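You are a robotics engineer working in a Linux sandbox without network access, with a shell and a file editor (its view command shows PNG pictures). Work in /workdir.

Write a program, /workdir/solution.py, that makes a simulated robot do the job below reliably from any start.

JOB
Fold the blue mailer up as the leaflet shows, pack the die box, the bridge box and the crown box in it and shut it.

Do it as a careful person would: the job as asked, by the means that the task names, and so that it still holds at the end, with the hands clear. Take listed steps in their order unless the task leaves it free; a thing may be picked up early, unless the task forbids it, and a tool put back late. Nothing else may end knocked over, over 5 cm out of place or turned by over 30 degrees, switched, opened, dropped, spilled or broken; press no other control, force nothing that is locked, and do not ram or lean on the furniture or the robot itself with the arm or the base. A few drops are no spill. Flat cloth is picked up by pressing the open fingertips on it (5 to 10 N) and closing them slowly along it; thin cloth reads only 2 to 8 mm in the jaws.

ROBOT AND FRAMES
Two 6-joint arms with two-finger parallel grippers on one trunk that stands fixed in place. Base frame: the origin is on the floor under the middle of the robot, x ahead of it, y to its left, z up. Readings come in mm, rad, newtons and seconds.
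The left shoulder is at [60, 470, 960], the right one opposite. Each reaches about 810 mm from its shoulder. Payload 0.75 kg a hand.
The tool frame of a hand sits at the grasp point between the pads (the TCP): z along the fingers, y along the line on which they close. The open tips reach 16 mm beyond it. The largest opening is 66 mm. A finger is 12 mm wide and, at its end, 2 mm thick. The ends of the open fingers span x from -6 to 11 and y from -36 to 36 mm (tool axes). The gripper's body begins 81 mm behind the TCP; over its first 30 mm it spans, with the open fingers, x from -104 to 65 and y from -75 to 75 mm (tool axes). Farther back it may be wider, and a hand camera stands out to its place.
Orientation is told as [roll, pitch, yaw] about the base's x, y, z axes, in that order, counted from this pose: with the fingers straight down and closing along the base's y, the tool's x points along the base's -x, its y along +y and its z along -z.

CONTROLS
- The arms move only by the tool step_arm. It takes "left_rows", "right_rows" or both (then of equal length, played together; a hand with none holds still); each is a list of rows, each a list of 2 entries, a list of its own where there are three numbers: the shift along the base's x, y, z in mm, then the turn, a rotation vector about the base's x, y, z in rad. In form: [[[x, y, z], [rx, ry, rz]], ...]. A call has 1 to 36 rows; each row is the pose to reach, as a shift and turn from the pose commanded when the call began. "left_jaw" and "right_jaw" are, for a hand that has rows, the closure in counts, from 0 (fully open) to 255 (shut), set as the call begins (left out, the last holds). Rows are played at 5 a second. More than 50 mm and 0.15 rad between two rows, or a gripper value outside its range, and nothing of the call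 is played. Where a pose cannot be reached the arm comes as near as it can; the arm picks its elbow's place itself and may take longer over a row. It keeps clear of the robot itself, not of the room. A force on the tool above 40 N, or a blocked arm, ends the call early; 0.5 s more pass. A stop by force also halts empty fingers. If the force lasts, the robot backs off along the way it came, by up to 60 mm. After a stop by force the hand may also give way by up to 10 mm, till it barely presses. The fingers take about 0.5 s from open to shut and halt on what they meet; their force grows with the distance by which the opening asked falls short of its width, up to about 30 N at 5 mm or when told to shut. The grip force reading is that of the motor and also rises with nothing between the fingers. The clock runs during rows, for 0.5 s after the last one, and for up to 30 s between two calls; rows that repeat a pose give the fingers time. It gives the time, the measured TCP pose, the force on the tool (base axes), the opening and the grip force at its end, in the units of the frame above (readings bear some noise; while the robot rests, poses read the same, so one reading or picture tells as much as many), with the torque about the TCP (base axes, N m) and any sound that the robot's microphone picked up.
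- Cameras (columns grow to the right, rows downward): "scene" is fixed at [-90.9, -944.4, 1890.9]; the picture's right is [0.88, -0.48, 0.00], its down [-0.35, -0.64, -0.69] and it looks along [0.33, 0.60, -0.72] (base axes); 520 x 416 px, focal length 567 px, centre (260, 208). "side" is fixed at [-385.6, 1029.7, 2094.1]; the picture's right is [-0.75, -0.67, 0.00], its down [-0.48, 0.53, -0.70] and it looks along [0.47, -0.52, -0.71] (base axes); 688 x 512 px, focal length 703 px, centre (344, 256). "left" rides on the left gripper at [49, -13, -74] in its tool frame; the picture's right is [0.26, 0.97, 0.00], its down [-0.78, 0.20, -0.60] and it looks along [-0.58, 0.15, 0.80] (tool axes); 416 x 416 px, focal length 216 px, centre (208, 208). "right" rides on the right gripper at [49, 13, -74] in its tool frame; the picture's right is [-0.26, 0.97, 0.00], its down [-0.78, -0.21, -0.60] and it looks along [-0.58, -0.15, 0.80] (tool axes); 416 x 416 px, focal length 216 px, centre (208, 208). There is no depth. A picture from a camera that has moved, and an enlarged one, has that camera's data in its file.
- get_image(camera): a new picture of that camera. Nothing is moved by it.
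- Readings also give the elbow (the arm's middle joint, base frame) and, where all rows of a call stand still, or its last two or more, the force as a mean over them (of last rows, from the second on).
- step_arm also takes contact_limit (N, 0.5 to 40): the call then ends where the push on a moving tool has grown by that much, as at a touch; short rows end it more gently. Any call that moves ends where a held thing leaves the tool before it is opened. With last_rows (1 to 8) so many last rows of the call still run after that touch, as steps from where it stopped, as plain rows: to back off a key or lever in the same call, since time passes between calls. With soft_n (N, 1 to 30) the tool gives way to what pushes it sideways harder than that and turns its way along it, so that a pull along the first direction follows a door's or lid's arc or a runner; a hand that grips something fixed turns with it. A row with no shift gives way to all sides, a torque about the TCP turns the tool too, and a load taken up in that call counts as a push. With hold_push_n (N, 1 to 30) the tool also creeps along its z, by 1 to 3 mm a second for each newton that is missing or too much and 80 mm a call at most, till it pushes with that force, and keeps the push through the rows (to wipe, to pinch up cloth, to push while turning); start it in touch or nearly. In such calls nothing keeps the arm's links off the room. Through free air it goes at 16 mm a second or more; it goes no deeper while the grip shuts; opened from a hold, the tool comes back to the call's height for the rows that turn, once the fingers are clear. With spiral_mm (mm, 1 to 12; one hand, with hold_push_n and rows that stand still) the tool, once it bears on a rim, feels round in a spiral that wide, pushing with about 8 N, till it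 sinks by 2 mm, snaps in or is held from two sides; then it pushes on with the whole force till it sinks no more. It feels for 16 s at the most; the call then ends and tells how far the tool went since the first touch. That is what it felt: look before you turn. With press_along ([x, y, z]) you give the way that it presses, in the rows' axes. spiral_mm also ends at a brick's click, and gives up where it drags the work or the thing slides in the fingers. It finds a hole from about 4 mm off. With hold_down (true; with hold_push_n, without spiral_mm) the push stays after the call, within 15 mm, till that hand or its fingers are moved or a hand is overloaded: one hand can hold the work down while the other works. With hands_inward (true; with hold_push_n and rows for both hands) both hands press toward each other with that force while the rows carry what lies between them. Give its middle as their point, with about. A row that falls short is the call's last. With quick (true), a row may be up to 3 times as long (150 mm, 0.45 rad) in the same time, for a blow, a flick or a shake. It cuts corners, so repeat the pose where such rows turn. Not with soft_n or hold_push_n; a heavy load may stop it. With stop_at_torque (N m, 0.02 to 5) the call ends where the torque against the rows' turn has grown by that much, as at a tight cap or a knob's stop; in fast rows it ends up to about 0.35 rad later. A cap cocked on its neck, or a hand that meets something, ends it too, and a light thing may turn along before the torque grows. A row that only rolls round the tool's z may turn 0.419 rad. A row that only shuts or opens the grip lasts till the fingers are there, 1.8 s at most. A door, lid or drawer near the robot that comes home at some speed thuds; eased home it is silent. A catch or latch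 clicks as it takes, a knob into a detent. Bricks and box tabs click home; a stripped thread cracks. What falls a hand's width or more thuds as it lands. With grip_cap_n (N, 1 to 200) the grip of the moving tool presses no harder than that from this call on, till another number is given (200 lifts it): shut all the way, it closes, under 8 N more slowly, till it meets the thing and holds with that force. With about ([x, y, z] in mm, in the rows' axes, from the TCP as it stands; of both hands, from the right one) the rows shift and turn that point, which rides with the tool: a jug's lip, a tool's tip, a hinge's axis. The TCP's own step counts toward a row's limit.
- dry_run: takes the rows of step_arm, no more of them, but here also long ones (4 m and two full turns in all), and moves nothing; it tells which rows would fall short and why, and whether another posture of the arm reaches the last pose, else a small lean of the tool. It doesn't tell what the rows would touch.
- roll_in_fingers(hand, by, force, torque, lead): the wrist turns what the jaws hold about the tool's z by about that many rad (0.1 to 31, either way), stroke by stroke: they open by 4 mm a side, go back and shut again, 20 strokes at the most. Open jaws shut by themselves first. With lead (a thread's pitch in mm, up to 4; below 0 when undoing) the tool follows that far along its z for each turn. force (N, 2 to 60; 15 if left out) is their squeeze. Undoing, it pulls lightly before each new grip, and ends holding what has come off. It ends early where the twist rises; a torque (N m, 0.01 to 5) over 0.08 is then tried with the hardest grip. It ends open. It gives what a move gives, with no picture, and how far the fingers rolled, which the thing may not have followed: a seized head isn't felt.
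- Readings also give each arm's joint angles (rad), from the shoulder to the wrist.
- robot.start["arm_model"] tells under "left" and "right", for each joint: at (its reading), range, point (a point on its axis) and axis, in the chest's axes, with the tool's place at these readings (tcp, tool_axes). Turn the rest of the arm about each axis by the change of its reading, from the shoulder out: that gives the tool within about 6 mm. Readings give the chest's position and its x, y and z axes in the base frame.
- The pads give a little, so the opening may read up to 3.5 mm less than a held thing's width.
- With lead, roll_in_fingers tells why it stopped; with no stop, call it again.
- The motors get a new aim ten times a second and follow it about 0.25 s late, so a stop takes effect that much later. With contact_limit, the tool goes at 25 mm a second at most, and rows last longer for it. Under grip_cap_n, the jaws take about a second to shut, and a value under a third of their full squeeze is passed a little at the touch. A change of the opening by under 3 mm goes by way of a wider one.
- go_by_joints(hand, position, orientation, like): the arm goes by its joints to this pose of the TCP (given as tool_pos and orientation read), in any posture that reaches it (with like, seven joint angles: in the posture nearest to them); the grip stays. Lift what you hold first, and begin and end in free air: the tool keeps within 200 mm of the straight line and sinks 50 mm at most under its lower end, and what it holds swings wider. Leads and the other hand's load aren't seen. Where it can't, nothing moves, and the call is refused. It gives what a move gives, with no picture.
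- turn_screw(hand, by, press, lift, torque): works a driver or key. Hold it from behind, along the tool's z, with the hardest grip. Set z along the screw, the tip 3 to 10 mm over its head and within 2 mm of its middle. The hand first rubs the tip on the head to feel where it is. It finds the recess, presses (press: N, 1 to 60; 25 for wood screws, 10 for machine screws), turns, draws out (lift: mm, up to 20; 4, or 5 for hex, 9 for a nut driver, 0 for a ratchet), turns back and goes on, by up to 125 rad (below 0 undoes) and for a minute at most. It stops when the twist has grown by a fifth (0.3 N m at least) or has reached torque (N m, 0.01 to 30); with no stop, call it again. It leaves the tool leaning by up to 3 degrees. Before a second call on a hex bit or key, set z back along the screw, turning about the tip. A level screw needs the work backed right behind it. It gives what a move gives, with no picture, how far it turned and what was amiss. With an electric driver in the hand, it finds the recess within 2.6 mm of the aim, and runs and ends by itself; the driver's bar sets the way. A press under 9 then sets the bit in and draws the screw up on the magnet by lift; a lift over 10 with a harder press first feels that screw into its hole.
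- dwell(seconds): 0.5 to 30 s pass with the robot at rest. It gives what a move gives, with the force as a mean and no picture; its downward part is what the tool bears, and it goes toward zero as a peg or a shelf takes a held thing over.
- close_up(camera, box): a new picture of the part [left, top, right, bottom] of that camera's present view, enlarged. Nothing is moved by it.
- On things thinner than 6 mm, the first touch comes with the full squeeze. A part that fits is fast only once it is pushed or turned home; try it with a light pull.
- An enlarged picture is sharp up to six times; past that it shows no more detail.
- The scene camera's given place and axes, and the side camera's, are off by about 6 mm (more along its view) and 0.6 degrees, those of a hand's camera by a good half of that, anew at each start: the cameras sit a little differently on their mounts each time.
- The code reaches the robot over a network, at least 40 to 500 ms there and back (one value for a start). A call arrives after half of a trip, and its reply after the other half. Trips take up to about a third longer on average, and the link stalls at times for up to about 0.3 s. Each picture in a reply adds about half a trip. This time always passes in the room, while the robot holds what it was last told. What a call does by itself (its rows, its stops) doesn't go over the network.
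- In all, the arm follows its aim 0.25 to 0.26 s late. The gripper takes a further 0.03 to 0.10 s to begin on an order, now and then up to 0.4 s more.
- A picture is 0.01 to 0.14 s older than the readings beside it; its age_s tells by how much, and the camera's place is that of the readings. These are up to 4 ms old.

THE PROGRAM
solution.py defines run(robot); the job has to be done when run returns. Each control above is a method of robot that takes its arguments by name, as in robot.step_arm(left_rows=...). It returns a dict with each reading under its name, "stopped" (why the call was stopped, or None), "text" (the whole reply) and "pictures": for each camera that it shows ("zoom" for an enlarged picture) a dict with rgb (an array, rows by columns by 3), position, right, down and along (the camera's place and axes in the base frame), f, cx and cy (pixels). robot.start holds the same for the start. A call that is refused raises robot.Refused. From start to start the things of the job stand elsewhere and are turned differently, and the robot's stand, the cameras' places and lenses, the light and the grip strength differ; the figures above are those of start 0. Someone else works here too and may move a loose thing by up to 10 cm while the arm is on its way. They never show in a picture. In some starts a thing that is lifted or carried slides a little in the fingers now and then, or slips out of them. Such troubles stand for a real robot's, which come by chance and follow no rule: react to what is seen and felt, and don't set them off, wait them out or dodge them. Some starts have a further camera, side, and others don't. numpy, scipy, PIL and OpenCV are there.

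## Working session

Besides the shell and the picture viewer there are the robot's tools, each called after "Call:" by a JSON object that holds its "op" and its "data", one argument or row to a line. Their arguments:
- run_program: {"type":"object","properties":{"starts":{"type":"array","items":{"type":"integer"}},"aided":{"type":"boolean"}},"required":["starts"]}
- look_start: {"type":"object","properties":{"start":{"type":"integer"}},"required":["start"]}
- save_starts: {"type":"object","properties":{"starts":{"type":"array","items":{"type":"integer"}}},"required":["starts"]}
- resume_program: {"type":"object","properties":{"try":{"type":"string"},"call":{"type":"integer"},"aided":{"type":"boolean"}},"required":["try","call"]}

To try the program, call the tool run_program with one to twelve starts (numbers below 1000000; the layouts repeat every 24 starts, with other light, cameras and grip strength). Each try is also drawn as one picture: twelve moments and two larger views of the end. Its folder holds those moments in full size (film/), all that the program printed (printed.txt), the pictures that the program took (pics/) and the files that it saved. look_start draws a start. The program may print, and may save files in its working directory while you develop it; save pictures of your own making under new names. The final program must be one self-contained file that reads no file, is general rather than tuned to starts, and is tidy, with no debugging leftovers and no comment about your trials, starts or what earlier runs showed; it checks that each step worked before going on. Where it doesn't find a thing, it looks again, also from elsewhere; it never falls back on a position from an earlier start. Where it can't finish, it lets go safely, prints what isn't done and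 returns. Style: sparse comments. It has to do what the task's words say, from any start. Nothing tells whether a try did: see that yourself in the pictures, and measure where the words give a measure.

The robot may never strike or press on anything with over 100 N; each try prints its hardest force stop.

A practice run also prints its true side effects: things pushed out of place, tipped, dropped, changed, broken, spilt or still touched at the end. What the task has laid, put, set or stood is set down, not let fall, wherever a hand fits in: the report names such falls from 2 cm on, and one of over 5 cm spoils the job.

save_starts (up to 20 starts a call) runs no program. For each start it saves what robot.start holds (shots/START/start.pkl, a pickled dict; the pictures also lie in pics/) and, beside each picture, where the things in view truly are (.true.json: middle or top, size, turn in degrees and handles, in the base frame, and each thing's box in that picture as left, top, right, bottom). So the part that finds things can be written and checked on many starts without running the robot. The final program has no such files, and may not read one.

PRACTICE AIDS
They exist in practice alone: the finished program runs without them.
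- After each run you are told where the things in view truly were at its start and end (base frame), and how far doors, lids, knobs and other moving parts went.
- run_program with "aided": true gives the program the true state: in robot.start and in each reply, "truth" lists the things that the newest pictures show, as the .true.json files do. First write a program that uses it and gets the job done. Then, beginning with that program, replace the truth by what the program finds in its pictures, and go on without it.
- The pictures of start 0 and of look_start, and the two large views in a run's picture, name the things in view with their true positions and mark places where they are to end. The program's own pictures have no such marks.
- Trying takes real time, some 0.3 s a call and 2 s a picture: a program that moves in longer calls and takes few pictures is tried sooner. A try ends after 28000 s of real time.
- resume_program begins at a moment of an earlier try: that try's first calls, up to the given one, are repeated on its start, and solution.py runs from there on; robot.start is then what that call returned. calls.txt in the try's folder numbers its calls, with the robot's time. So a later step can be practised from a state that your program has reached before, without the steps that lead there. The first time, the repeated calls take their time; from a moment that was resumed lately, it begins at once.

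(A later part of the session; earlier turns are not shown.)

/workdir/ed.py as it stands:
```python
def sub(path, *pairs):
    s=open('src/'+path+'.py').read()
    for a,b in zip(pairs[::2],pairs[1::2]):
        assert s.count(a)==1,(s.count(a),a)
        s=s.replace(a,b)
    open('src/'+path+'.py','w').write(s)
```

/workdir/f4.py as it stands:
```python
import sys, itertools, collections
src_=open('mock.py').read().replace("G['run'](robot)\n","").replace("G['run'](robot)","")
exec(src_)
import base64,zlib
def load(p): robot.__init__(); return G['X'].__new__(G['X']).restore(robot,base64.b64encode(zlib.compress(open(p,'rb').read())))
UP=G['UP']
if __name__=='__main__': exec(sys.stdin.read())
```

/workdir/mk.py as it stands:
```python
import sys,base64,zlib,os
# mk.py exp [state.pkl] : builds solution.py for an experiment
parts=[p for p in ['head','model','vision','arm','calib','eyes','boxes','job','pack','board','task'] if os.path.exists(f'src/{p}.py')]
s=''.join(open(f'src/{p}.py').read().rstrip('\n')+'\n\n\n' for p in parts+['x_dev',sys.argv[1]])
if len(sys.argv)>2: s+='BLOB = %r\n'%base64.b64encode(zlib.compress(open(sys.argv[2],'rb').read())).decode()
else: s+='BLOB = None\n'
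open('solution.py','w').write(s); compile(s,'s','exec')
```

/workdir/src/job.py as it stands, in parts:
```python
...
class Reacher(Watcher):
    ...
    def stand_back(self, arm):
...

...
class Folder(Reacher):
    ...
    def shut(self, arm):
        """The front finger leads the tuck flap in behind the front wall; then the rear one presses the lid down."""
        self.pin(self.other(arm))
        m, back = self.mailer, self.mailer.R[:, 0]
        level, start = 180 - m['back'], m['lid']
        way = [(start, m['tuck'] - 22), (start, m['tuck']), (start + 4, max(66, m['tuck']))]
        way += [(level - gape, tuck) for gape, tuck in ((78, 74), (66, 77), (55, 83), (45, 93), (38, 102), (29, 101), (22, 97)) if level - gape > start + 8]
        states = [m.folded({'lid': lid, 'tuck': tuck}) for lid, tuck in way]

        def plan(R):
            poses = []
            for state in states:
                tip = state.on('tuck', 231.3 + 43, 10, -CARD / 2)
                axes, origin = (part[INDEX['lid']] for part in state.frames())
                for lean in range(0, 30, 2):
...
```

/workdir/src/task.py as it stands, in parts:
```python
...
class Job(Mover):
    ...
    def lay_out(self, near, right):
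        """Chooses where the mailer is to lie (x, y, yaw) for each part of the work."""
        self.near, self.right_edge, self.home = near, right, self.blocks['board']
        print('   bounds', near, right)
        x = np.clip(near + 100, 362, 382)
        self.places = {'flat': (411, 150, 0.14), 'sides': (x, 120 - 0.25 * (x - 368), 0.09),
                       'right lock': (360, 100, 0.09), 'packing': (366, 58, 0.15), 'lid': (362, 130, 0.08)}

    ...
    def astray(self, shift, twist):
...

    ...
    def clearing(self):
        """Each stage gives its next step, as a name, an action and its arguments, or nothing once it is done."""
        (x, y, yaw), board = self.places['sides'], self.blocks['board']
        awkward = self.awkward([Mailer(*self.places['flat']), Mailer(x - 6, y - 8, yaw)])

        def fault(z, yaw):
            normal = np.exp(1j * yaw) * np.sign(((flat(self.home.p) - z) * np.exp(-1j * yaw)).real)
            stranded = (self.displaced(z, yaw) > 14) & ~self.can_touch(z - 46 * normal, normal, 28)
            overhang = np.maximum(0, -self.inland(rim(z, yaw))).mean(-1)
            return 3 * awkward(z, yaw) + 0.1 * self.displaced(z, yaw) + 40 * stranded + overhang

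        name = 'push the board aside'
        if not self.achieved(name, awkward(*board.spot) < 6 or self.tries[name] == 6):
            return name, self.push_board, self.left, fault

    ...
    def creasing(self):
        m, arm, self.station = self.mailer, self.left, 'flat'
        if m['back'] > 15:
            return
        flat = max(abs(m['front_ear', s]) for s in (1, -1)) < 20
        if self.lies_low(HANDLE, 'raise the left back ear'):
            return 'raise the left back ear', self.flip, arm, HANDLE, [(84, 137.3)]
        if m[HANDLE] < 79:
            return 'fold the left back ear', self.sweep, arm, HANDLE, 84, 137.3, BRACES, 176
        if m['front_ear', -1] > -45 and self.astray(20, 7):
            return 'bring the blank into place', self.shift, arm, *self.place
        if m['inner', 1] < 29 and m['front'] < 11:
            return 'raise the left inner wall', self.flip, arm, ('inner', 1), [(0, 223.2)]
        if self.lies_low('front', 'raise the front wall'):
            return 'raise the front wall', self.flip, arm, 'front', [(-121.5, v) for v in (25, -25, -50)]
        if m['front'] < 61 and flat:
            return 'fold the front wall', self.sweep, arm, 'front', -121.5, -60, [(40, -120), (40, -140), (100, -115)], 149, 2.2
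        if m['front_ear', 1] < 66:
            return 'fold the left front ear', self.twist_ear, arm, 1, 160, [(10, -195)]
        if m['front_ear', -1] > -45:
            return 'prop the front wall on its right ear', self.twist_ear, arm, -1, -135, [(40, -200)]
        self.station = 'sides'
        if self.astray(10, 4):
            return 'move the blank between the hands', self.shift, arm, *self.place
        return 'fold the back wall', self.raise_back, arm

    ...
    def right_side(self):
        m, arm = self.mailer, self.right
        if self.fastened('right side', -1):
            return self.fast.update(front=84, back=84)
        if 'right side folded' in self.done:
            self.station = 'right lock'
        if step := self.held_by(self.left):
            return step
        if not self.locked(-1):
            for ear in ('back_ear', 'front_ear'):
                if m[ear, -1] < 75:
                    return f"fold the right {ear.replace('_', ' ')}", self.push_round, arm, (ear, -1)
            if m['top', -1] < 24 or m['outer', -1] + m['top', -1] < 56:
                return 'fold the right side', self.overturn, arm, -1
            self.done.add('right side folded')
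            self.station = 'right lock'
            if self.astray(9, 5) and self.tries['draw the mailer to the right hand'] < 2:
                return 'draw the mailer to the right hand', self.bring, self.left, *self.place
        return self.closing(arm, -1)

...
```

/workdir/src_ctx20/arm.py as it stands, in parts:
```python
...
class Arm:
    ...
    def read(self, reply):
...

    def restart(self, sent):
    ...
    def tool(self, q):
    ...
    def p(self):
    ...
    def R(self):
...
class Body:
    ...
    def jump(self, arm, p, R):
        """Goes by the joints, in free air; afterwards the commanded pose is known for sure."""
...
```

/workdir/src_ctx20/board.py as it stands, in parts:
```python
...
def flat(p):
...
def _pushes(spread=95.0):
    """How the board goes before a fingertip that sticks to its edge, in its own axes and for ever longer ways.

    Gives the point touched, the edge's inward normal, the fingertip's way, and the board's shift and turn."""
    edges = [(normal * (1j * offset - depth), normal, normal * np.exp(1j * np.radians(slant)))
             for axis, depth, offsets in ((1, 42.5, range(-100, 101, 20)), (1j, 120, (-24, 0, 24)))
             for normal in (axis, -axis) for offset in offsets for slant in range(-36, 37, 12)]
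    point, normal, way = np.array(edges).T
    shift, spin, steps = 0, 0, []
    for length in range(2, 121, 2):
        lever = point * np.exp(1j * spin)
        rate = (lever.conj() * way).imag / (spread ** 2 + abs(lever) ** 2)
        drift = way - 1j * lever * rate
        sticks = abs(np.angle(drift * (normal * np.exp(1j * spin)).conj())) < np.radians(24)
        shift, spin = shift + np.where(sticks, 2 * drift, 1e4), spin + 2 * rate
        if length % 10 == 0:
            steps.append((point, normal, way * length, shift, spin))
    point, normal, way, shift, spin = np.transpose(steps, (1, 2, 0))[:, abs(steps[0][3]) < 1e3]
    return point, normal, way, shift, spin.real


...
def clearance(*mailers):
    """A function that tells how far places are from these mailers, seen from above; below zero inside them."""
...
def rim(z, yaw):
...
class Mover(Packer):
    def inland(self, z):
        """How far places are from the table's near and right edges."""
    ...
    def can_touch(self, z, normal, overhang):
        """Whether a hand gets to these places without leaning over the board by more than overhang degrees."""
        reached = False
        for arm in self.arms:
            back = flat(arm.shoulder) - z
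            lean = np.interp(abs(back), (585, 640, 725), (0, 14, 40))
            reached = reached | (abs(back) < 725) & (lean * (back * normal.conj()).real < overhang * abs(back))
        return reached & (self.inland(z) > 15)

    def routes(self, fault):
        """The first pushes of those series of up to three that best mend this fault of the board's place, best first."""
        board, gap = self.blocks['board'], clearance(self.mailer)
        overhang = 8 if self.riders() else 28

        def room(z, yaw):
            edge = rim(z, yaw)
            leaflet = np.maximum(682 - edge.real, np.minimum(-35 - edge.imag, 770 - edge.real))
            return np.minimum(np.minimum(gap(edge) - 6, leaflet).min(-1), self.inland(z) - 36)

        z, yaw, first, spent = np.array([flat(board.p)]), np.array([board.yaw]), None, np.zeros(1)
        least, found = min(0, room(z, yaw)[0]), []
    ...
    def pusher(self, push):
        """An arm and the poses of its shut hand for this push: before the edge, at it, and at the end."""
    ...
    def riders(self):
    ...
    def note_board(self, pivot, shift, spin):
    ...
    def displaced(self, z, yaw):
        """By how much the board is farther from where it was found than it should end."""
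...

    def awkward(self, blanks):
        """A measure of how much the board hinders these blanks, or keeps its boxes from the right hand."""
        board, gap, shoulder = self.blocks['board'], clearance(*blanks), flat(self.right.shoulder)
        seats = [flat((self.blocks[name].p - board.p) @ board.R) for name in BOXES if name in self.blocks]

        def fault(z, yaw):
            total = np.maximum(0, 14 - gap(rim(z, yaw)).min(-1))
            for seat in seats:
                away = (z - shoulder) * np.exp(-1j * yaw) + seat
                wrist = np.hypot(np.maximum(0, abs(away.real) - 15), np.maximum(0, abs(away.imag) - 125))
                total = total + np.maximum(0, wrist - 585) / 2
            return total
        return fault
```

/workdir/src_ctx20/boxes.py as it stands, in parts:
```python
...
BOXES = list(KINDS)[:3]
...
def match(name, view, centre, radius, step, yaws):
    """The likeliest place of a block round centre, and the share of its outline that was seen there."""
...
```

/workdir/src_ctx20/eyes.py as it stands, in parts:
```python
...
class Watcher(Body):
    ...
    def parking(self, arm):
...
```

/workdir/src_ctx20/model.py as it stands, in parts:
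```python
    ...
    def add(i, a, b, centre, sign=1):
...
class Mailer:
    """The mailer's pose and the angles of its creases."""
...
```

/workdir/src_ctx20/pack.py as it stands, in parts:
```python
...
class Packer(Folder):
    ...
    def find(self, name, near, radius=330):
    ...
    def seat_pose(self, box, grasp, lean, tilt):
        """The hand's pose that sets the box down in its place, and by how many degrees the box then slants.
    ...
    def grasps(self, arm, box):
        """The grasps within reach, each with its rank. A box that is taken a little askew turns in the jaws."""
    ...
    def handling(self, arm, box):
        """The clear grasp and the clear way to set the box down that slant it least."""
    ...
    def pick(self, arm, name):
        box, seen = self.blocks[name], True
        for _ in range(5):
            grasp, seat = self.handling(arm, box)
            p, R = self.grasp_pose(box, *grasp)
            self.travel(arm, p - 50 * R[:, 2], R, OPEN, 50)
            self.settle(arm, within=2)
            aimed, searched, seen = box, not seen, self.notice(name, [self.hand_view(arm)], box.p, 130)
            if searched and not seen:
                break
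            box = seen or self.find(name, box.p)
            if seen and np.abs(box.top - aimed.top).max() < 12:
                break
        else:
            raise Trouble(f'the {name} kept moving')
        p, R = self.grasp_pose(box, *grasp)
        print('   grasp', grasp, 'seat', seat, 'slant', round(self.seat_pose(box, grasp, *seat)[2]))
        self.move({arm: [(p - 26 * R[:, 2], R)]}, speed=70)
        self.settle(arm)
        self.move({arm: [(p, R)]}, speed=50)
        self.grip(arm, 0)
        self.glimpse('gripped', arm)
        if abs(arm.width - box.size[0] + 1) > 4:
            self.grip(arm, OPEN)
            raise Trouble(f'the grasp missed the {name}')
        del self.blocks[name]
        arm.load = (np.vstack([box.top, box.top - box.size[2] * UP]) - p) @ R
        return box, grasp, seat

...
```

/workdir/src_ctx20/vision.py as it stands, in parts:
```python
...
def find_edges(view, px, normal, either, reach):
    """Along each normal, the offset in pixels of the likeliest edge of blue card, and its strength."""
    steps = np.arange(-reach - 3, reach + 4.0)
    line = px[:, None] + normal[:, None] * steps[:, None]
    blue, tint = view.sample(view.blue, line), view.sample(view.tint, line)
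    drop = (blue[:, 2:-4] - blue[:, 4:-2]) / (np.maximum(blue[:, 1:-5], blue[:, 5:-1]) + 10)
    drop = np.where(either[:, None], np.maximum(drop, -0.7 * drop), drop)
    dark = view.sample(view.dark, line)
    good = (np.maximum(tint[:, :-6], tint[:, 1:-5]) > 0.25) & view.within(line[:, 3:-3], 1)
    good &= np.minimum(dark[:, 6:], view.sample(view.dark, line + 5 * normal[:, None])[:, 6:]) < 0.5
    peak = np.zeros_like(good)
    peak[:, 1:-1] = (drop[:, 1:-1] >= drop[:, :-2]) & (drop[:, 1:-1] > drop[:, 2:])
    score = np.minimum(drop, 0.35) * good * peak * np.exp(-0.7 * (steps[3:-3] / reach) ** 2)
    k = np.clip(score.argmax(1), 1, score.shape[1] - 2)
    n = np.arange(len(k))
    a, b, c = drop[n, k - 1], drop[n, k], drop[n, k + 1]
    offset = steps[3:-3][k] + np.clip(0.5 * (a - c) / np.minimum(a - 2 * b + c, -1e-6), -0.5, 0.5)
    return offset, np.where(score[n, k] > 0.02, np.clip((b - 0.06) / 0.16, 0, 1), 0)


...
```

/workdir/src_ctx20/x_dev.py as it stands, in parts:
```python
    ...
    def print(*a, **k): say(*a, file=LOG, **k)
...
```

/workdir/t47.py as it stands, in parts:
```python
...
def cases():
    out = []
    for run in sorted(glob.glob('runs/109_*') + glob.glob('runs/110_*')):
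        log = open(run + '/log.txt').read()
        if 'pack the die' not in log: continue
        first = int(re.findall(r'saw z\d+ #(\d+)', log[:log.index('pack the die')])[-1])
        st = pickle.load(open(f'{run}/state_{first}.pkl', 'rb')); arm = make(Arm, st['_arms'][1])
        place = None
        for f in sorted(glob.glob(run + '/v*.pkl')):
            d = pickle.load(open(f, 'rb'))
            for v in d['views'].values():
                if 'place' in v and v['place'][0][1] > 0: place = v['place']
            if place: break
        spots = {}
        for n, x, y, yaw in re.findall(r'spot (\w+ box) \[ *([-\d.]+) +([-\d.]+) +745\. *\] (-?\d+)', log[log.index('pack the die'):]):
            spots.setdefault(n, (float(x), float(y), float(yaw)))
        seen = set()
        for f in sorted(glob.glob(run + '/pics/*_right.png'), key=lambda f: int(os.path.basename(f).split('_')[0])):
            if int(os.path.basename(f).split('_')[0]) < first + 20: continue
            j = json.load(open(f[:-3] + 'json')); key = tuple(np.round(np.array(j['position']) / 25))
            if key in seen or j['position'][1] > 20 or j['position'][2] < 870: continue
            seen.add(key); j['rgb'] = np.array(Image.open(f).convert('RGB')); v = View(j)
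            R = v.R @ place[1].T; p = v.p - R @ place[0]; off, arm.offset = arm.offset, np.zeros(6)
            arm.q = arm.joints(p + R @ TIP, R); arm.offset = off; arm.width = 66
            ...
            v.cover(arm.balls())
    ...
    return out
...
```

```bash
cd /workdir && python - <<'EOF'
import re,glob,numpy as np
rows=[]
for f in sorted(glob.glob('runs/11[4678]_*/log.txt')):
    L=open(f).read().split('\n'); step=''
    for i,l in enumerate(L):
        if l.startswith('push the'): step=l.split()[-1]
        m=re.match(r'\s+push (\w+) (\S+) (\S+) from \[\s*(\S+)\s+(\S+)\s*\] (\S+) expect \[\s*(\S+)\s+(\S+)\s*\] (\S+)',l)
        if not m: continue
        g=next((re.match(r'\s+spot board \[\s*(\S+)\s+(\S+)\s+\S+\s*\] (\S+)',k) for k in L[i+1:i+4] if 'spot board' in k),None)
        if not g: continue
        pt,way=complex(m[2]),complex(m[3]); z=complex(float(m[4]),float(m[5])); yaw=float(m[6]); ze=complex(float(m[7]),float(m[8])); ye=float(m[9]); zg=complex(float(g[1]),float(g[2])); yg=float(g[3])
        n=-np.sign(pt.real) if abs(abs(pt.real)-42.5)<.1 else -1j*np.sign(pt.imag)
        e=(ze-z)/(n*np.exp(1j*np.radians((yaw+ye)/2))); o=(zg-z)/(n*np.exp(1j*np.radians((yaw+yg)/2)))
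        rows.append((np.degrees(np.angle(e)),np.degrees(np.angle(o)),abs(e),abs(o),ye-yaw,yg-yaw,step,m[1][0]))
rows=[r for r in rows if r[2]>20]
for r in sorted(rows,key=lambda r:(r[6],r[0])): print(r[6][0]+r[7],*[f'{x:.0f}' for x in r[:6]],end=' | ')
EOF
```

```text
ar -19 -18 48 36 11 6 | ar -17 -4 28 31 -4 -10 | ar -17 -16 58 56 5 4 | ar -16 -13 46 45 -8 -9 | ar -14 -12 27 30 9 6 | ar -14 -12 27 30 9 6 | ar -12 -11 63 62 10 7 | ar -12 -15 63 67 10 8 | ar -12 -13 30 27 0 1 | ar -12 -12 82 91 23 13 | ar -11 -0 40 43 2 5 | ar -8 -14 30 30 -10 -11 | ar -6 -10 40 43 9 6 | ar -5 -1 25 31 6 4 | ar -3 3 91 85 24 24 | ar -3 -7 105 113 18 12 | ar -3 1 70 70 27 27 | ar -2 -5 97 105 17 10 | ar -2 2 105 88 14 25 | ar -2 2 84 79 21 29 | ar -1 -7 47 50 -23 -26 | ar -1 1 63 65 24 26 | ar -1 -3 52 56 26 23 | ar -1 -3 52 57 26 23 | ar -1 2 86 81 11 20 | ar -0 1 86 80 11 23 | al -0 3 30 35 0 3 | ar 1 -6 52 65 -26 -31 | ar 1 -6 28 29 4 2 | ar 1 7 47 48 23 20 | al 1 4 47 54 23 20 | al 1 0 47 52 23 19 | al 2 7 38 43 24 18 | al 2 6 38 47 23 19 | al 2 6 38 49 23 21 | ar 3 10 51 46 12 16 | ar 4 10 34 42 20 18 | ar 6 -0 20 20 -8 -8 | ar 6 2 59 57 4 4 | ar 8 11 31 32 14 11 | ar 8 8 30 29 10 11 | ar 9 13 30 35 14 14 | al 10 8 25 26 14 11 | ar 10 9 25 22 11 9 | ar 12 16 99 93 7 21 | ar 12 14 89 95 6 16 | ar 12 13 90 82 17 30 | ar 13 9 82 75 15 23 | ar 13 5 21 22 11 9 | al 13 13 80 69 -13 -8 | al 13 16 80 71 -13 -10 | ar 17 10 39 41 -3 -1 | al 19 21 40 34 -10 -5 | ar 21 8 27 23 -6 -6 | br -21 -7 26 21 6 6 | br -16 -20 40 45 14 10 | br -14 -8 91 92 17 14 | br -11 1 33 34 14 12 | bl -9 1 22 27 11 10 | bl -8 -0 27 47 11 18 | br -2 -2 59 34 -14 -9 | bl -0 2 20 29 0 -1 | br 0 -1 20 21 0 3 | bl 0 4 30 35 0 0 | br 1 2 63 69 -24 -24 | br 2 1 83 84 -21 -22 | br 8 11 28 34 -4 -8 | br 9 9 22 24 -12 -10 | br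 10 -21 33 29 -14 -8 | br 11 9 48 45 -14 -11 | br 12 12 20 43 0 2 | br 12 9 89 83 -5 -9 | br 13 4 55 30 -17 -10 | br 13 9 109 118 -6 -7 | br 13 17 21 18 -7 -4 | br 13 8 119 117 -8 -4 | br 14 3 27 23 -10 -6 | br 20 3 26 29 -6 -5 | br 21 2 27 29 -6 -6 | br 22 13 29 31 -3 -2 | br 23 18 39 41 -4 -4 | 
```

```bash
cd /workdir && python - <<'EOF'
from ed import sub
sub('vision','''(np.maximum(blue[:, 1:-5], blue[:, 5:-1]) + 10)''','''(np.maximum(blue[:, 1:-5], blue[:, 5:-1]).clip(0) + 10)''')
sub('board','< np.radians(24)','< np.radians(16)',
'''(585, 640, 725), (0, 14, 40))''','''(585, 640, 735), (0, 14, 43))''','abs(back) < 725','abs(back) < 735',
'8 if self.riders() else 28','8 if self.riders() else 42',
'''    def awkward(self, blanks):
        """A measure of how much the board hinders these blanks, or keeps its boxes from the right hand."""
        board, gap, shoulder = self.blocks['board'], clearance(*blanks), flat(self.right.shoulder)
        seats = [flat((self.blocks[name].p - board.p) @ board.R) for name in BOXES if name in self.blocks]

        def fault(z, yaw):
            total = np.maximum(0, 14 - gap(rim(z, yaw)).min(-1))
            for seat in seats:
                away = (z - shoulder) * np.exp(-1j * yaw) + seat
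                wrist = np.hypot(np.maximum(0, abs(away.real) - 15), np.maximum(0, abs(away.imag) - 125))
                total = total + np.maximum(0, wrist - 585) / 2
            return total
        return fault
''','''    def stranded(self, z, yaw):
        """How far the board would have to be pushed back by edges that no hand gets to."""
        off, total = (flat(self.home.p) - z) * np.exp(-1j * yaw), 0
        for way, depth in (off.real, 46), (1j * off.imag, 124):
            normal = np.exp(1j * (yaw + np.angle(way)))
            total = total + np.maximum(0, abs(way) - 20) * ~self.can_touch(z - depth * normal, normal, 36)
        return total

    def remote(self, z, yaw, reach):
        """By how much the right wrist would have to go beyond this reach to take the boxes off the board."""
        board, total = self.blocks['board'], 0
        for box in self.riders():
            away = (z - flat(self.right.shoulder)) * np.exp(-1j * yaw) + flat((box.p - board.p) @ board.R)
            wrist = np.hypot(np.maximum(0, abs(away.real) - 15), np.maximum(0, abs(away.imag) - 125))
            total = total + np.maximum(0, wrist - reach)
        return total
''')
sub('task',
'''        awkward = self.awkward([Mailer(*self.places['flat']), Mailer(x - 6, y - 8, yaw)])

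        def fault(z, yaw):
            normal = np.exp(1j * yaw) * np.sign(((flat(self.home.p) - z) * np.exp(-1j * yaw)).real)
            stranded = (self.displaced(z, yaw) > 14) & ~self.can_touch(z - 46 * normal, normal, 28)
            overhang = np.maximum(0, -self.inland(rim(z, yaw))).mean(-1)
            return 3 * awkward(z, yaw) + 0.1 * self.displaced(z, yaw) + 40 * stranded + overhang
''','''        gap = clearance(Mailer(*self.places['flat']), Mailer(x - 6, y - 8, yaw))

        def awkward(z, yaw):
            return np.maximum(0, 14 - gap(rim(z, yaw)).min(-1)) + self.remote(z, yaw, 585) / 2

        def fault(z, yaw):
            overhang = np.maximum(0, -self.inland(rim(z, yaw))).mean(-1)
            return 3 * awkward(z, yaw) + 0.1 * self.displaced(z, yaw) + 0.5 * self.stranded(z, yaw) + overhang
''',
'[(40, -120), (40, -140), (100, -115)]','[(40, -120), (40, -140), (30, -175)]',
"'packing': (366, 58, 0.15)","'packing': (366, 53, 0.15)",
'''                    return step
                if self.astray(18, 8):
''','''                    return step
                if self.remote(*self.blocks['board'].spot, 583) > 0 and self.tries['bring the boxes within reach'] < 3:
                    return ('bring the boxes within reach', self.push_board, self.left,
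                            lambda z, yaw: 3 * self.remote(z, yaw, 570) + 0.2 * self.displaced(z, yaw))
                if self.astray(18, 8):
''')
sub('pack','''        if abs(arm.width - box.size[0] + 1) > 4:
''','''        if abs(arm.width - box.size[0]) > 5.5:
''')
sub('job','''        way = [(start, m['tuck'] - 22), (start, m['tuck']), (start + 4, max(66, m['tuck']))]
''','''        way = [(start + 2, m['tuck'] - 22), (start + 2, m['tuck']), (start + 6, max(67, m['tuck']))]
''')
EOF
python mk.py e49; python f4.py <<'EOF'
import glob,re
for r in sorted(glob.glob('runs/11[4678]_*')):
    if not os.path.exists(r+'/log.txt'): continue
    t=open(r+'/log.txt').read(); i=t.find('\npack the die')
    if i<0: continue
    n=re.findall(r'saw z\d+ #(\d+)',t[:i])[-1]
    b=load(f'{r}/state_{n}.pkl'); s=b.blocks['board'].spot
    if b.remote(*s,560)>0:
        far=max((k for k in G['BOXES']),key=lambda k:np.linalg.norm(b.blocks[k].p-b.right.shoulder))
        print(r[5:],np.round(s[0]),round(np.degrees(s[1])),[round(float(b.remote(*s,k))) for k in (570,583)],far,[g for _,g in sorted(b.grasps(b.right,b.blocks[far]))][:4])
EOF
```

```text
114_start13 (567-134j) 10 [5, 0] die box [(0, 20, -8), (0, 24, -8), (180, -16, 8), (0, 28, -8)]
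114_start24 (564-109j) 131 [8, 0] die box [(180, 36, 0), (180, 40, 0), (0, -36, 0), (0, -32, 4)]
116_start43 (571-81j) 125 [25, 12] die box [(180, 40, -4), (192, 40, -8), (168, 40, 8)]
116_start51 (560-98j) 127 [17, 4] die box [(180, 40, 0), (0, -36, -4), (180, 36, -8), (192, 40, 0)]
117_start43 (573-122j) 93 [2, 0] die box [(180, 32, 0), (180, 36, 0), (180, 40, 0), (0, -32, 0)]
117_start45 (573-106j) -47 [11, 0] crown box [(0, 36, 0), (0, 40, 0), (12, 40, 0), (-12, 40, 0)]
117_start48 (583-111j) 134 [16, 3] die box [(180, 40, 0), (0, -36, 4), (180, 36, -8), (168, 40, 0)]
118_start30 (584-163j) 65 [3, 0] crown box [(270, 28, 0), (270, 32, 0), (270, 36, 0), (270, 40, 0)]
118_start43 (584-122j) 93 [11, 0] die box [(180, 36, 0), (180, 40, 0), (0, -36, 0), (180, 32, 4)]
118_start48 (573-104j) 129 [14, 1] die box [(180, 40, 0), (0, -36, 0), (180, 36, -4), (168, 40, 0)]
118_start51 (570-113j) 119 [15, 2] die box [(180, 36, 0), (180, 40, 0), (192, 40, 0), (168, 40, 0)]
118_start54 (586-147j) 57 [15, 2] crown box [(270, 20, 0), (270, 24, 0), (270, 28, 0), (270, 32, 0)]
```

```bash
cd /workdir && python - <<'EOF'
from ed import sub
sub('task','''if self.remote(*self.blocks['board'].spot, 583) > 0 and self.tries''','''if self.hard_to_take(name) and self.tries''')
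sub('board','''    def remote(self''','''    def hard_to_take(self, name):
        """Whether this box stands on the board where the right hand has hardly a straight grasp of it."""
        return any(sum(spin % 90 == 0 for _, (spin, *_) in self.grasps(self.right, box)) < 3
                   for box in self.riders() if box.name == name)

    def remote(self''')
EOF
python mk.py e49; cat > f5.py <<'EOF'
import sys
exec(open('f4.py').read().split("if __name__")[0]); L_=pickle.load(open('layouts.pkl','rb'))
def sim(job):
    s,seed=job; rng=np.random.default_rng(seed*100+s); l=L_[s]
    b=load('runs/105_start0/state_cal.pkl')
    for a in b.arms: a.offset=a.offset*rng.uniform(-1,1); a.restart(a.tool(a.q))
    b.mailer=G['Mailer'](*l['mailer'][:2],np.radians(l['mailer'][2]))
    b.blocks={k:G['Block'](k,(*c,740 if k=='board' else 745),np.radians(y)) for k,(c,y) in l['blocks'].items()}
    b.note_board(b.blocks['board'].p,np.r_[rng.normal(0,5,2),0],0)
    def push(fault):
        for k in b.routes(fault)[:60]:
            if b.pusher(k): break
        else: return False
        B=b.blocks['board']; n=G['NORMAL'][k]*np.exp(.5j*G['SPIN'][k]); e=G['SHIFT'][k]/n
        e=(abs(e)+rng.normal(1,4))*np.exp(1j*(np.angle(e)*rng.uniform(.4,1)+rng.normal(0,.06)))
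        b.note_board(B.p,B.R@G['level'](e*n),G['SPIN'][k]+rng.normal(0,.03+abs(e)/1200)); b.done.add('board moved'); return True
    out=[]
    def stage(f,cap):
        n=0
        while (st:=f()) and n<cap:
            b.tries[st[0]]+=1; n+=1
            if not push(st[3]): out.append('X'); break
        z,y=b.blocks['board'].spot; out.append(f'{n}:({z.real:.0f},{z.imag:.0f},{np.degrees(y)%180:.0f})')
    with contextlib.redirect_stdout(io.StringIO()):
        b.lay_out(*l['bounds'][::2]); stage(b.clearing,9)
        x,y,yaw=b.places['sides']; g=G['clearance'](G['Mailer'](*b.places['flat']),G['Mailer'](x-6,y-8,yaw)); out.append(f"gap{g(G['rim'](*b.blocks['board'].spot)).min():.0f}")
        def box(place,lid):
            m=b.mailer=G['Mailer'](*b.places[place])
            for q in (1,-1):
                for n,a in zip(G['side_parts'](q),(89.5,85,95,89.5,89.5)): m[n]=a
                m['wing',q]=92*(lid>0)
            m['front']=m['back']=84; m['lid']=lid; m['tuck']=80*(lid>0)
        box('packing',0)
        stage(lambda: any(b.hard_to_take(n) for n in G['BOXES']) and ('r',0,0,lambda z,yaw:3*b.remote(z,yaw,570)+.2*b.displaced(z,yaw)),3)
        for a in b.arms: b.jump(a,*b.parking(a))
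        b.stand_back(b.left)
        for n in G['BOXES']:
            try: g,se=b.handling(b.right,b.blocks[n]); out.append(round(b.seat_pose(b.blocks[n],g,*se)[2]))
            except G['Trouble']: out.append('NO')
            del b.blocks[n]
        box('lid',98); stage(b.tidying,14)
    z,y=b.blocks['board'].spot; h=b.home.spot
    return s,*out,f'off {abs(z-h[0]):.0f} {np.degrees(y-h[1]):.0f}'
import multiprocessing as mp
with mp.Pool(2) as p:
    for r in p.imap(sim,eval(sys.argv[1])): print(*r,flush=True)
EOF
time python f5.py "[(s,0) for s in range(24)]"
```

```text
0 5:(539,-114,129) gap13 0:(539,-114,129) 12 9 3 1:(477,-44,118) off 19 4
1 1:(529,-146,165) gap14 0:(529,-146,165) 13 8 3 0:(529,-146,165) off 26 8
2 1:(450,-231,59) gap24 0:(450,-231,59) 12 8 3 0:(450,-231,59) off 28 3
3 3:(566,-111,115) gap14 0:(566,-111,115) 13 11 3 3:(542,-66,78) off 13 6
4 0:(470,-169,121) gap36 0:(470,-169,121) 20 8 3 0:(470,-169,121) off 0 0
5 0:(558,-163,124) gap64 0:(558,-163,124) 12 8 3 0:(558,-163,124) off 0 0
6 5:(592,-155,62) gap14 0:(592,-155,62) 17 9 8 1:(606,-124,48) off 24 14
7 1:(511,-156,107) gap21 0:(511,-156,107) 12 8 3 2:(499,-93,93) off 17 12
8 0:(508,-273,117) gap144 0:(508,-273,117) 12 8 3 0:(508,-273,117) off 0 0
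9 0:(447,-188,116) gap43 0:(447,-188,116) 17 8 3 0:(447,-188,116) off 0 0
10 0:(562,-207,106) gap94 0:(562,-207,106) 12 8 3 0:(562,-207,106) off 0 0
11 0:(526,-209,97) gap74 0:(526,-209,97) 12 8 3 0:(526,-209,97) off 0 0
12 0:(542,-194,76) gap22 0:(542,-194,76) 12 8 3 0:(542,-194,76) off 0 0
13 1:(571,-143,9) gap20 0:(571,-143,9) 12 9 3 0:(571,-143,9) off 31 -5
14 1:(467,-171,93) gap16 0:(467,-171,93) 12 8 3 0:(467,-171,93) off 29 12
15 1:(359,-175,92) gap20 0:(359,-175,92) 12 8 3 5:(343,-127,96) off 23 17
16 0:(569,-177,84) gap33 0:(569,-177,84) 12 8 3 0:(569,-177,84) off 0 0
17 3:(517,-183,88) gap22 0:(517,-183,88) 12 8 3 0:(517,-183,88) off 20 -2
18 0:(425,-193,84) gap25 0:(425,-193,84) 12 8 3 0:(425,-193,84) off 0 0
19 3:(584,-128,91) gap18 0:(584,-128,91) 14 11 3 X 1:(584,-128,91) off 160 34
20 1:(429,-168,108) gap20 0:(429,-168,108) 14 8 3 1:(424,-152,108) off 16 -3
21 6:(555,-96,138) gap14 0:(555,-96,138) 14 14 9 3:(510,-8,173) off 14 -9
22 0:(499,-186,86) gap27 0:(499,-186,86) 12 8 3 0:(499,-186,86) off 0 0
23 1:(403,-185,83) gap20 0:(403,-185,83) 12 8 3 0:(403,-185,83) off 23 3
real	0m16.185s
user	0m29.909s
sys	0m1.628s
```

```bash
cd /workdir && cat src/board.py && cat f5.py
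```

```text
# ---------------------------------------------------------------- the board
# Places on the table are complex numbers here.
def flat(p):
    return p[..., 0] + 1j * p[..., 1]


def level(z):
    return np.array([z.real, z.imag, 0])


def _pushes(spread=95.0):
    """How the board goes before a fingertip that sticks to its edge, in its own axes and for ever longer ways.

    Gives the point touched, the edge's inward normal, the fingertip's way, and the board's shift and turn."""
    edges = [(normal * (1j * offset - depth), normal, normal * np.exp(1j * np.radians(slant)))
             for axis, depth, offsets in ((1, 42.5, range(-100, 101, 20)), (1j, 120, (-24, 0, 24)))
             for normal in (axis, -axis) for offset in offsets for slant in range(-36, 37, 12)]
    point, normal, way = np.array(edges).T
    shift, spin, steps = 0, 0, []
    for length in range(2, 121, 2):
        lever = point * np.exp(1j * spin)
        rate = (lever.conj() * way).imag / (spread ** 2 + abs(lever) ** 2)
        drift = way - 1j * lever * rate
        sticks = abs(np.angle(drift * (normal * np.exp(1j * spin)).conj())) < np.radians(16)
        shift, spin = shift + np.where(sticks, 2 * drift, 1e4), spin + 2 * rate
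        if length % 10 == 0:
            steps.append((point, normal, way * length, shift, spin))
    point, normal, way, shift, spin = np.transpose(steps, (1, 2, 0))[:, abs(steps[0][3]) < 1e3]
    return point, normal, way, shift, spin.real


POINT, NORMAL, WAY, SHIFT, SPIN = _pushes()
RIM = np.r_[[x + 1j * y for x in (-42.5, 42.5) for y in np.linspace(-120, 120, 11)], 120j, -120j]


def clearance(*mailers):
    """A function that tells how far places are from these mailers, seen from above; below zero inside them."""
    free = np.ones((500, 500), np.uint8)
    for m in mailers:
        for R, p, outline in zip(*m.frames(), OUTLINE):
            cv2.fillConvexPoly(free, np.round((p + outline @ R[:, :2].T)[:, :2] / 2 + [0, 250]).astype(np.int32), 0)
    distance = 2 * (cv2.distanceTransform(free, cv2.DIST_L2, 5) - cv2.distanceTransform(1 - free, cv2.DIST_L2, 5))
    return lambda z: distance[np.clip(z.imag / 2 + 250.5, 0, 499).astype(int), np.clip(z.real / 2 + 0.5, 0, 499).astype(int)]


def rim(z, yaw):
    return z[..., None] + np.exp(1j * yaw)[..., None] * RIM


class Mover(Packer):
    def inland(self, z):
        """How far places are from the table's near and right edges."""
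        return np.minimum(z.real - self.near, z.imag - self.right_edge)

    def can_touch(self, z, normal, overhang):
        """Whether a hand gets to these places without leaning over the board by more than overhang degrees."""
        reached = False
        for arm in self.arms:
            back = flat(arm.shoulder) - z
            lean = np.interp(abs(back), (585, 640, 735), (0, 14, 43))
            reached = reached | (abs(back) < 735) & (lean * (back * normal.conj()).real < overhang * abs(back))
        return reached & (self.inland(z) > 15)

    def routes(self, fault):
        """The first pushes of those series of up to three that best mend this fault of the board's place, best first."""
        board, gap = self.blocks['board'], clearance(self.mailer)
        overhang = 8 if self.riders() else 42

        def room(z, yaw):
            edge = rim(z, yaw)
            leaflet = np.maximum(682 - edge.real, np.minimum(-35 - edge.imag, 770 - edge.real))
            return np.minimum(np.minimum(gap(edge) - 6, leaflet).min(-1), self.inland(z) - 36)

        z, yaw, first, spent = np.array([flat(board.p)]), np.array([board.yaw]), None, np.zeros(1)
        least, found = min(0, room(z, yaw)[0]), []
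        for _ in range(3):
            z, yaw = z[:, None, None], yaw[:, None, None]
            axes = np.exp(1j * yaw)
            touch, z, yaw = z + axes * POINT, z + axes * SHIFT, yaw + SPIN
            good = self.can_touch(touch, axes * NORMAL, overhang) & self.can_touch(touch + axes * WAY, axes * NORMAL, overhang)
            good &= gap(touch) > 22
            good[good] = room(z[good], yaw[good]) >= least
            before, *push = np.nonzero(good := np.logical_and.accumulate(good, -1))
            z, yaw = z[good], yaw[good]
            first = np.column_stack(push) if first is None else first[before]
            spent = spent[before] + 5 + abs(WAY[tuple(push)]) / 30 + 8 * abs(SPIN[tuple(push)])
            cost = spent + fault(z, yaw)
            order = np.argsort(cost)
            found += [(cost[k], tuple(first[k])) for k in order[:400]]
            cells = np.round(np.column_stack([z.real / 20, z.imag / 20, yaw / 0.15])[order])
            kept = order[np.sort(np.unique(cells, axis=0, return_index=True)[1])[:200]]
            z, yaw, first, spent = z[kept], yaw[kept], first[kept], spent[kept]
        return list(dict.fromkeys(push for _, push in sorted(found)))

    def pusher(self, push):
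        """An arm and the poses of its shut hand for this push: before the edge, at it, and at the end."""
        board = self.blocks['board']
        point, normal, way = (board.R @ level(z[push]) for z in (POINT, NORMAL, WAY))
        for dip, arm, aside, roll in itertools.product(range(85, 40, -5), self.arms[::-1], (0, 20, -20), (0, 45, -45, 90, -90)):
            R = pointing(bearing(board.p + point + way / 2 - arm.shoulder) + aside, dip, roll)
            p = board.p + point + sole(R) + 0.5 * UP
            if arm.room([(p, R), (p + way, R)]) < 0.04:
                continue
            while finger_gap(board.top, p, R, 0) < 0.5:
                p = p - normal
            poses = [(p - 9 * normal, R), (p, R), (p + way, R)]
            if not (self.hindrance(arm, poses[:2], 0, ['board'], alone=True, margin=2)
                    or self.hindrance(arm, poses[2:], 0, list(self.blocks), alone=True)):
                return arm, poses

    def push_board(self, _, fault):
        """Slides the board, with what stands on it, by one push."""
        for push in self.routes(fault)[:60]:
            if found := self.pusher(push):
                break
        else:
            raise Trouble('the board cannot be pushed')
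        arm, ((before, R), (touch, _), (end, _)) = found
        board, force = self.blocks['board'], 1.5 * unit(end - touch)
        self.travel(self.other(arm), *self.parking(self.other(arm)), OPEN)
        self.travel(arm, before + 9 * UP, R, 0, 50)
        self.settle(arm)
        self.move({arm: [(before, R, -UP)]}, speed=30)
        self.done.add('board moved')
        for p in np.linspace(touch, end, 2 + int(abs(WAY[push]) / 35))[1:]:
            self.move({arm: [(p, R, force - UP)]}, speed=45)
            self.settle(arm, within=4)
            self.glimpse('push', arm)
        self.move({arm: [(arm.p - 6 * force + 4 * UP, R), self.over(arm, end - 10 * force, R, 70)]}, speed=70)
        self.travel(arm, *self.parking(arm), OPEN)
        print('   push', arm.name, POINT[push], np.round(WAY[push]), 'from', board.p[:2], np.degrees(board.yaw).round(), 'expect', (board.p + board.R @ level(SHIFT[push]))[:2], np.degrees(board.yaw + SPIN[push]).round())
        self.note_board(board.p, board.R @ level(SHIFT[push]), SPIN[push])
        self.follow_board(35 + abs(WAY[push]) / 2)
        return {}

    def riders(self):
        return [box for name, box in self.blocks.items() if name in BOXES and self.blocks['board'].gap(box.p[None]) < 0]

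    def note_board(self, pivot, shift, spin):
        for block in self.riders() + [self.blocks['board']]:
            self.blocks[block.name] = Block(block.name, pivot + shift + turn(spin * UP) @ (block.p - pivot), block.yaw + spin)

    def follow_board(self, radius):
        """Finds the board by the boxes on it, if it can: over the table's edge its outline is lost against the floor."""
        riders, seen = self.riders(), {}
        if len(riders) < 2:
            return self.find('board', self.blocks['board'].p, radius)
        for k, views in enumerate(self.sights(self.blocks['board'].p)):
            seen.update({box: found for box in riders if (found := spot(box.name, views, box.p, radius))})
            if k and len(seen) > 1:
                old, new = (flat(np.array([box.p for box in boxes])) for boxes in (seen, seen.values()))
                spin = np.angle(((new - new.mean()) * (old - old.mean()).conj()).sum())
                self.note_board(level(old.mean()), level(new.mean() - old.mean()), spin)
                self.spotted(self.blocks['board'])
                return self.blocks['board']
        raise Trouble('the boxes on the board were not found')

    def displaced(self, z, yaw):
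        """By how much the board is farther from where it was found than it should end."""
        return np.maximum(0, abs(z - flat(self.home.p)) - 18) + np.maximum(0, np.degrees(abs(yaw - self.home.yaw)) - 10)

    def stranded(self, z, yaw):
        """How far the board would have to be pushed back by edges that no hand gets to."""
        off, total = (flat(self.home.p) - z) * np.exp(-1j * yaw), 0
        for way, depth in (off.real, 46), (1j * off.imag, 124):
            normal = np.exp(1j * (yaw + np.angle(way)))
            total = total + np.maximum(0, abs(way) - 20) * ~self.can_touch(z - depth * normal, normal, 36)
        return total

    def hard_to_take(self, name):
        """Whether this box stands on the board where the right hand has hardly a straight grasp of it."""
        return any(sum(spin % 90 == 0 for _, (spin, *_) in self.grasps(self.right, box)) < 3
                   for box in self.riders() if box.name == name)

    def remote(self, z, yaw, reach):
        """By how much the right wrist would have to go beyond this reach to take the boxes off the board."""
        board, total = self.blocks['board'], 0
        for box in self.riders():
            away = (z - flat(self.right.shoulder)) * np.exp(-1j * yaw) + flat((box.p - board.p) @ board.R)
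            wrist = np.hypot(np.maximum(0, abs(away.real) - 15), np.maximum(0, abs(away.imag) - 125))
            total = total + np.maximum(0, wrist - reach)
        return total
import sys
exec(open('f4.py').read().split("if __name__")[0]); L_=pickle.load(open('layouts.pkl','rb'))
def sim(job):
    s,seed=job; rng=np.random.default_rng(seed*100+s); l=L_[s]
    b=load('runs/105_start0/state_cal.pkl')
    for a in b.arms: a.offset=a.offset*rng.uniform(-1,1); a.restart(a.tool(a.q))
    b.mailer=G['Mailer'](*l['mailer'][:2],np.radians(l['mailer'][2]))
    b.blocks={k:G['Block'](k,(*c,740 if k=='board' else 745),np.radians(y)) for k,(c,y) in l['blocks'].items()}
    b.note_board(b.blocks['board'].p,np.r_[rng.normal(0,5,2),0],0)
    def push(fault):
        for k in b.routes(fault)[:60]:
            if b.pusher(k): break
        else: return False
        B=b.blocks['board']; n=G['NORMAL'][k]*np.exp(.5j*G['SPIN'][k]); e=G['SHIFT'][k]/n
        e=(abs(e)+rng.normal(1,4))*np.exp(1j*(np.angle(e)*rng.uniform(.4,1)+rng.normal(0,.06)))
        b.note_board(B.p,B.R@G['level'](e*n),G['SPIN'][k]+rng.normal(0,.03+abs(e)/1200)); b.done.add('board moved'); return True
    out=[]
    def stage(f,cap):
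        n=0
        while (st:=f()) and n<cap:
            b.tries[st[0]]+=1; n+=1
            if not push(st[3]): out.append('X'); break
        z,y=b.blocks['board'].spot; out.append(f'{n}:({z.real:.0f},{z.imag:.0f},{np.degrees(y)%180:.0f})')
    with contextlib.redirect_stdout(io.StringIO()):
        b.lay_out(*l['bounds'][::2]); stage(b.clearing,9)
        x,y,yaw=b.places['sides']; g=G['clearance'](G['Mailer'](*b.places['flat']),G['Mailer'](x-6,y-8,yaw)); out.append(f"gap{g(G['rim'](*b.blocks['board'].spot)).min():.0f}")
        def box(place,lid):
            m=b.mailer=G['Mailer'](*b.places[place])
            for q in (1,-1):
                for n,a in zip(G['side_parts'](q),(89.5,85,95,89.5,89.5)): m[n]=a
                m['wing',q]=92*(lid>0)
            m['front']=m['back']=84; m['lid']=lid; m['tuck']=80*(lid>0)
        box('packing',0)
        stage(lambda: any(b.hard_to_take(n) for n in G['BOXES']) and ('r',0,0,lambda z,yaw:3*b.remote(z,yaw,570)+.2*b.displaced(z,yaw)),3)
        for a in b.arms: b.jump(a,*b.parking(a))
        b.stand_back(b.left)
        for n in G['BOXES']:
            try: g,se=b.handling(b.right,b.blocks[n]); out.append(round(b.seat_pose(b.blocks[n],g,*se)[2]))
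            except G['Trouble']: out.append('NO')
            del b.blocks[n]
        box('lid',98); stage(b.tidying,14)
    z,y=b.blocks['board'].spot; h=b.home.spot
    return s,*out,f'off {abs(z-h[0]):.0f} {np.degrees(y-h[1]):.0f}'
import multiprocessing as mp
with mp.Pool(2) as p:
    for r in p.imap(sim,eval(sys.argv[1])): print(*r,flush=True)
```

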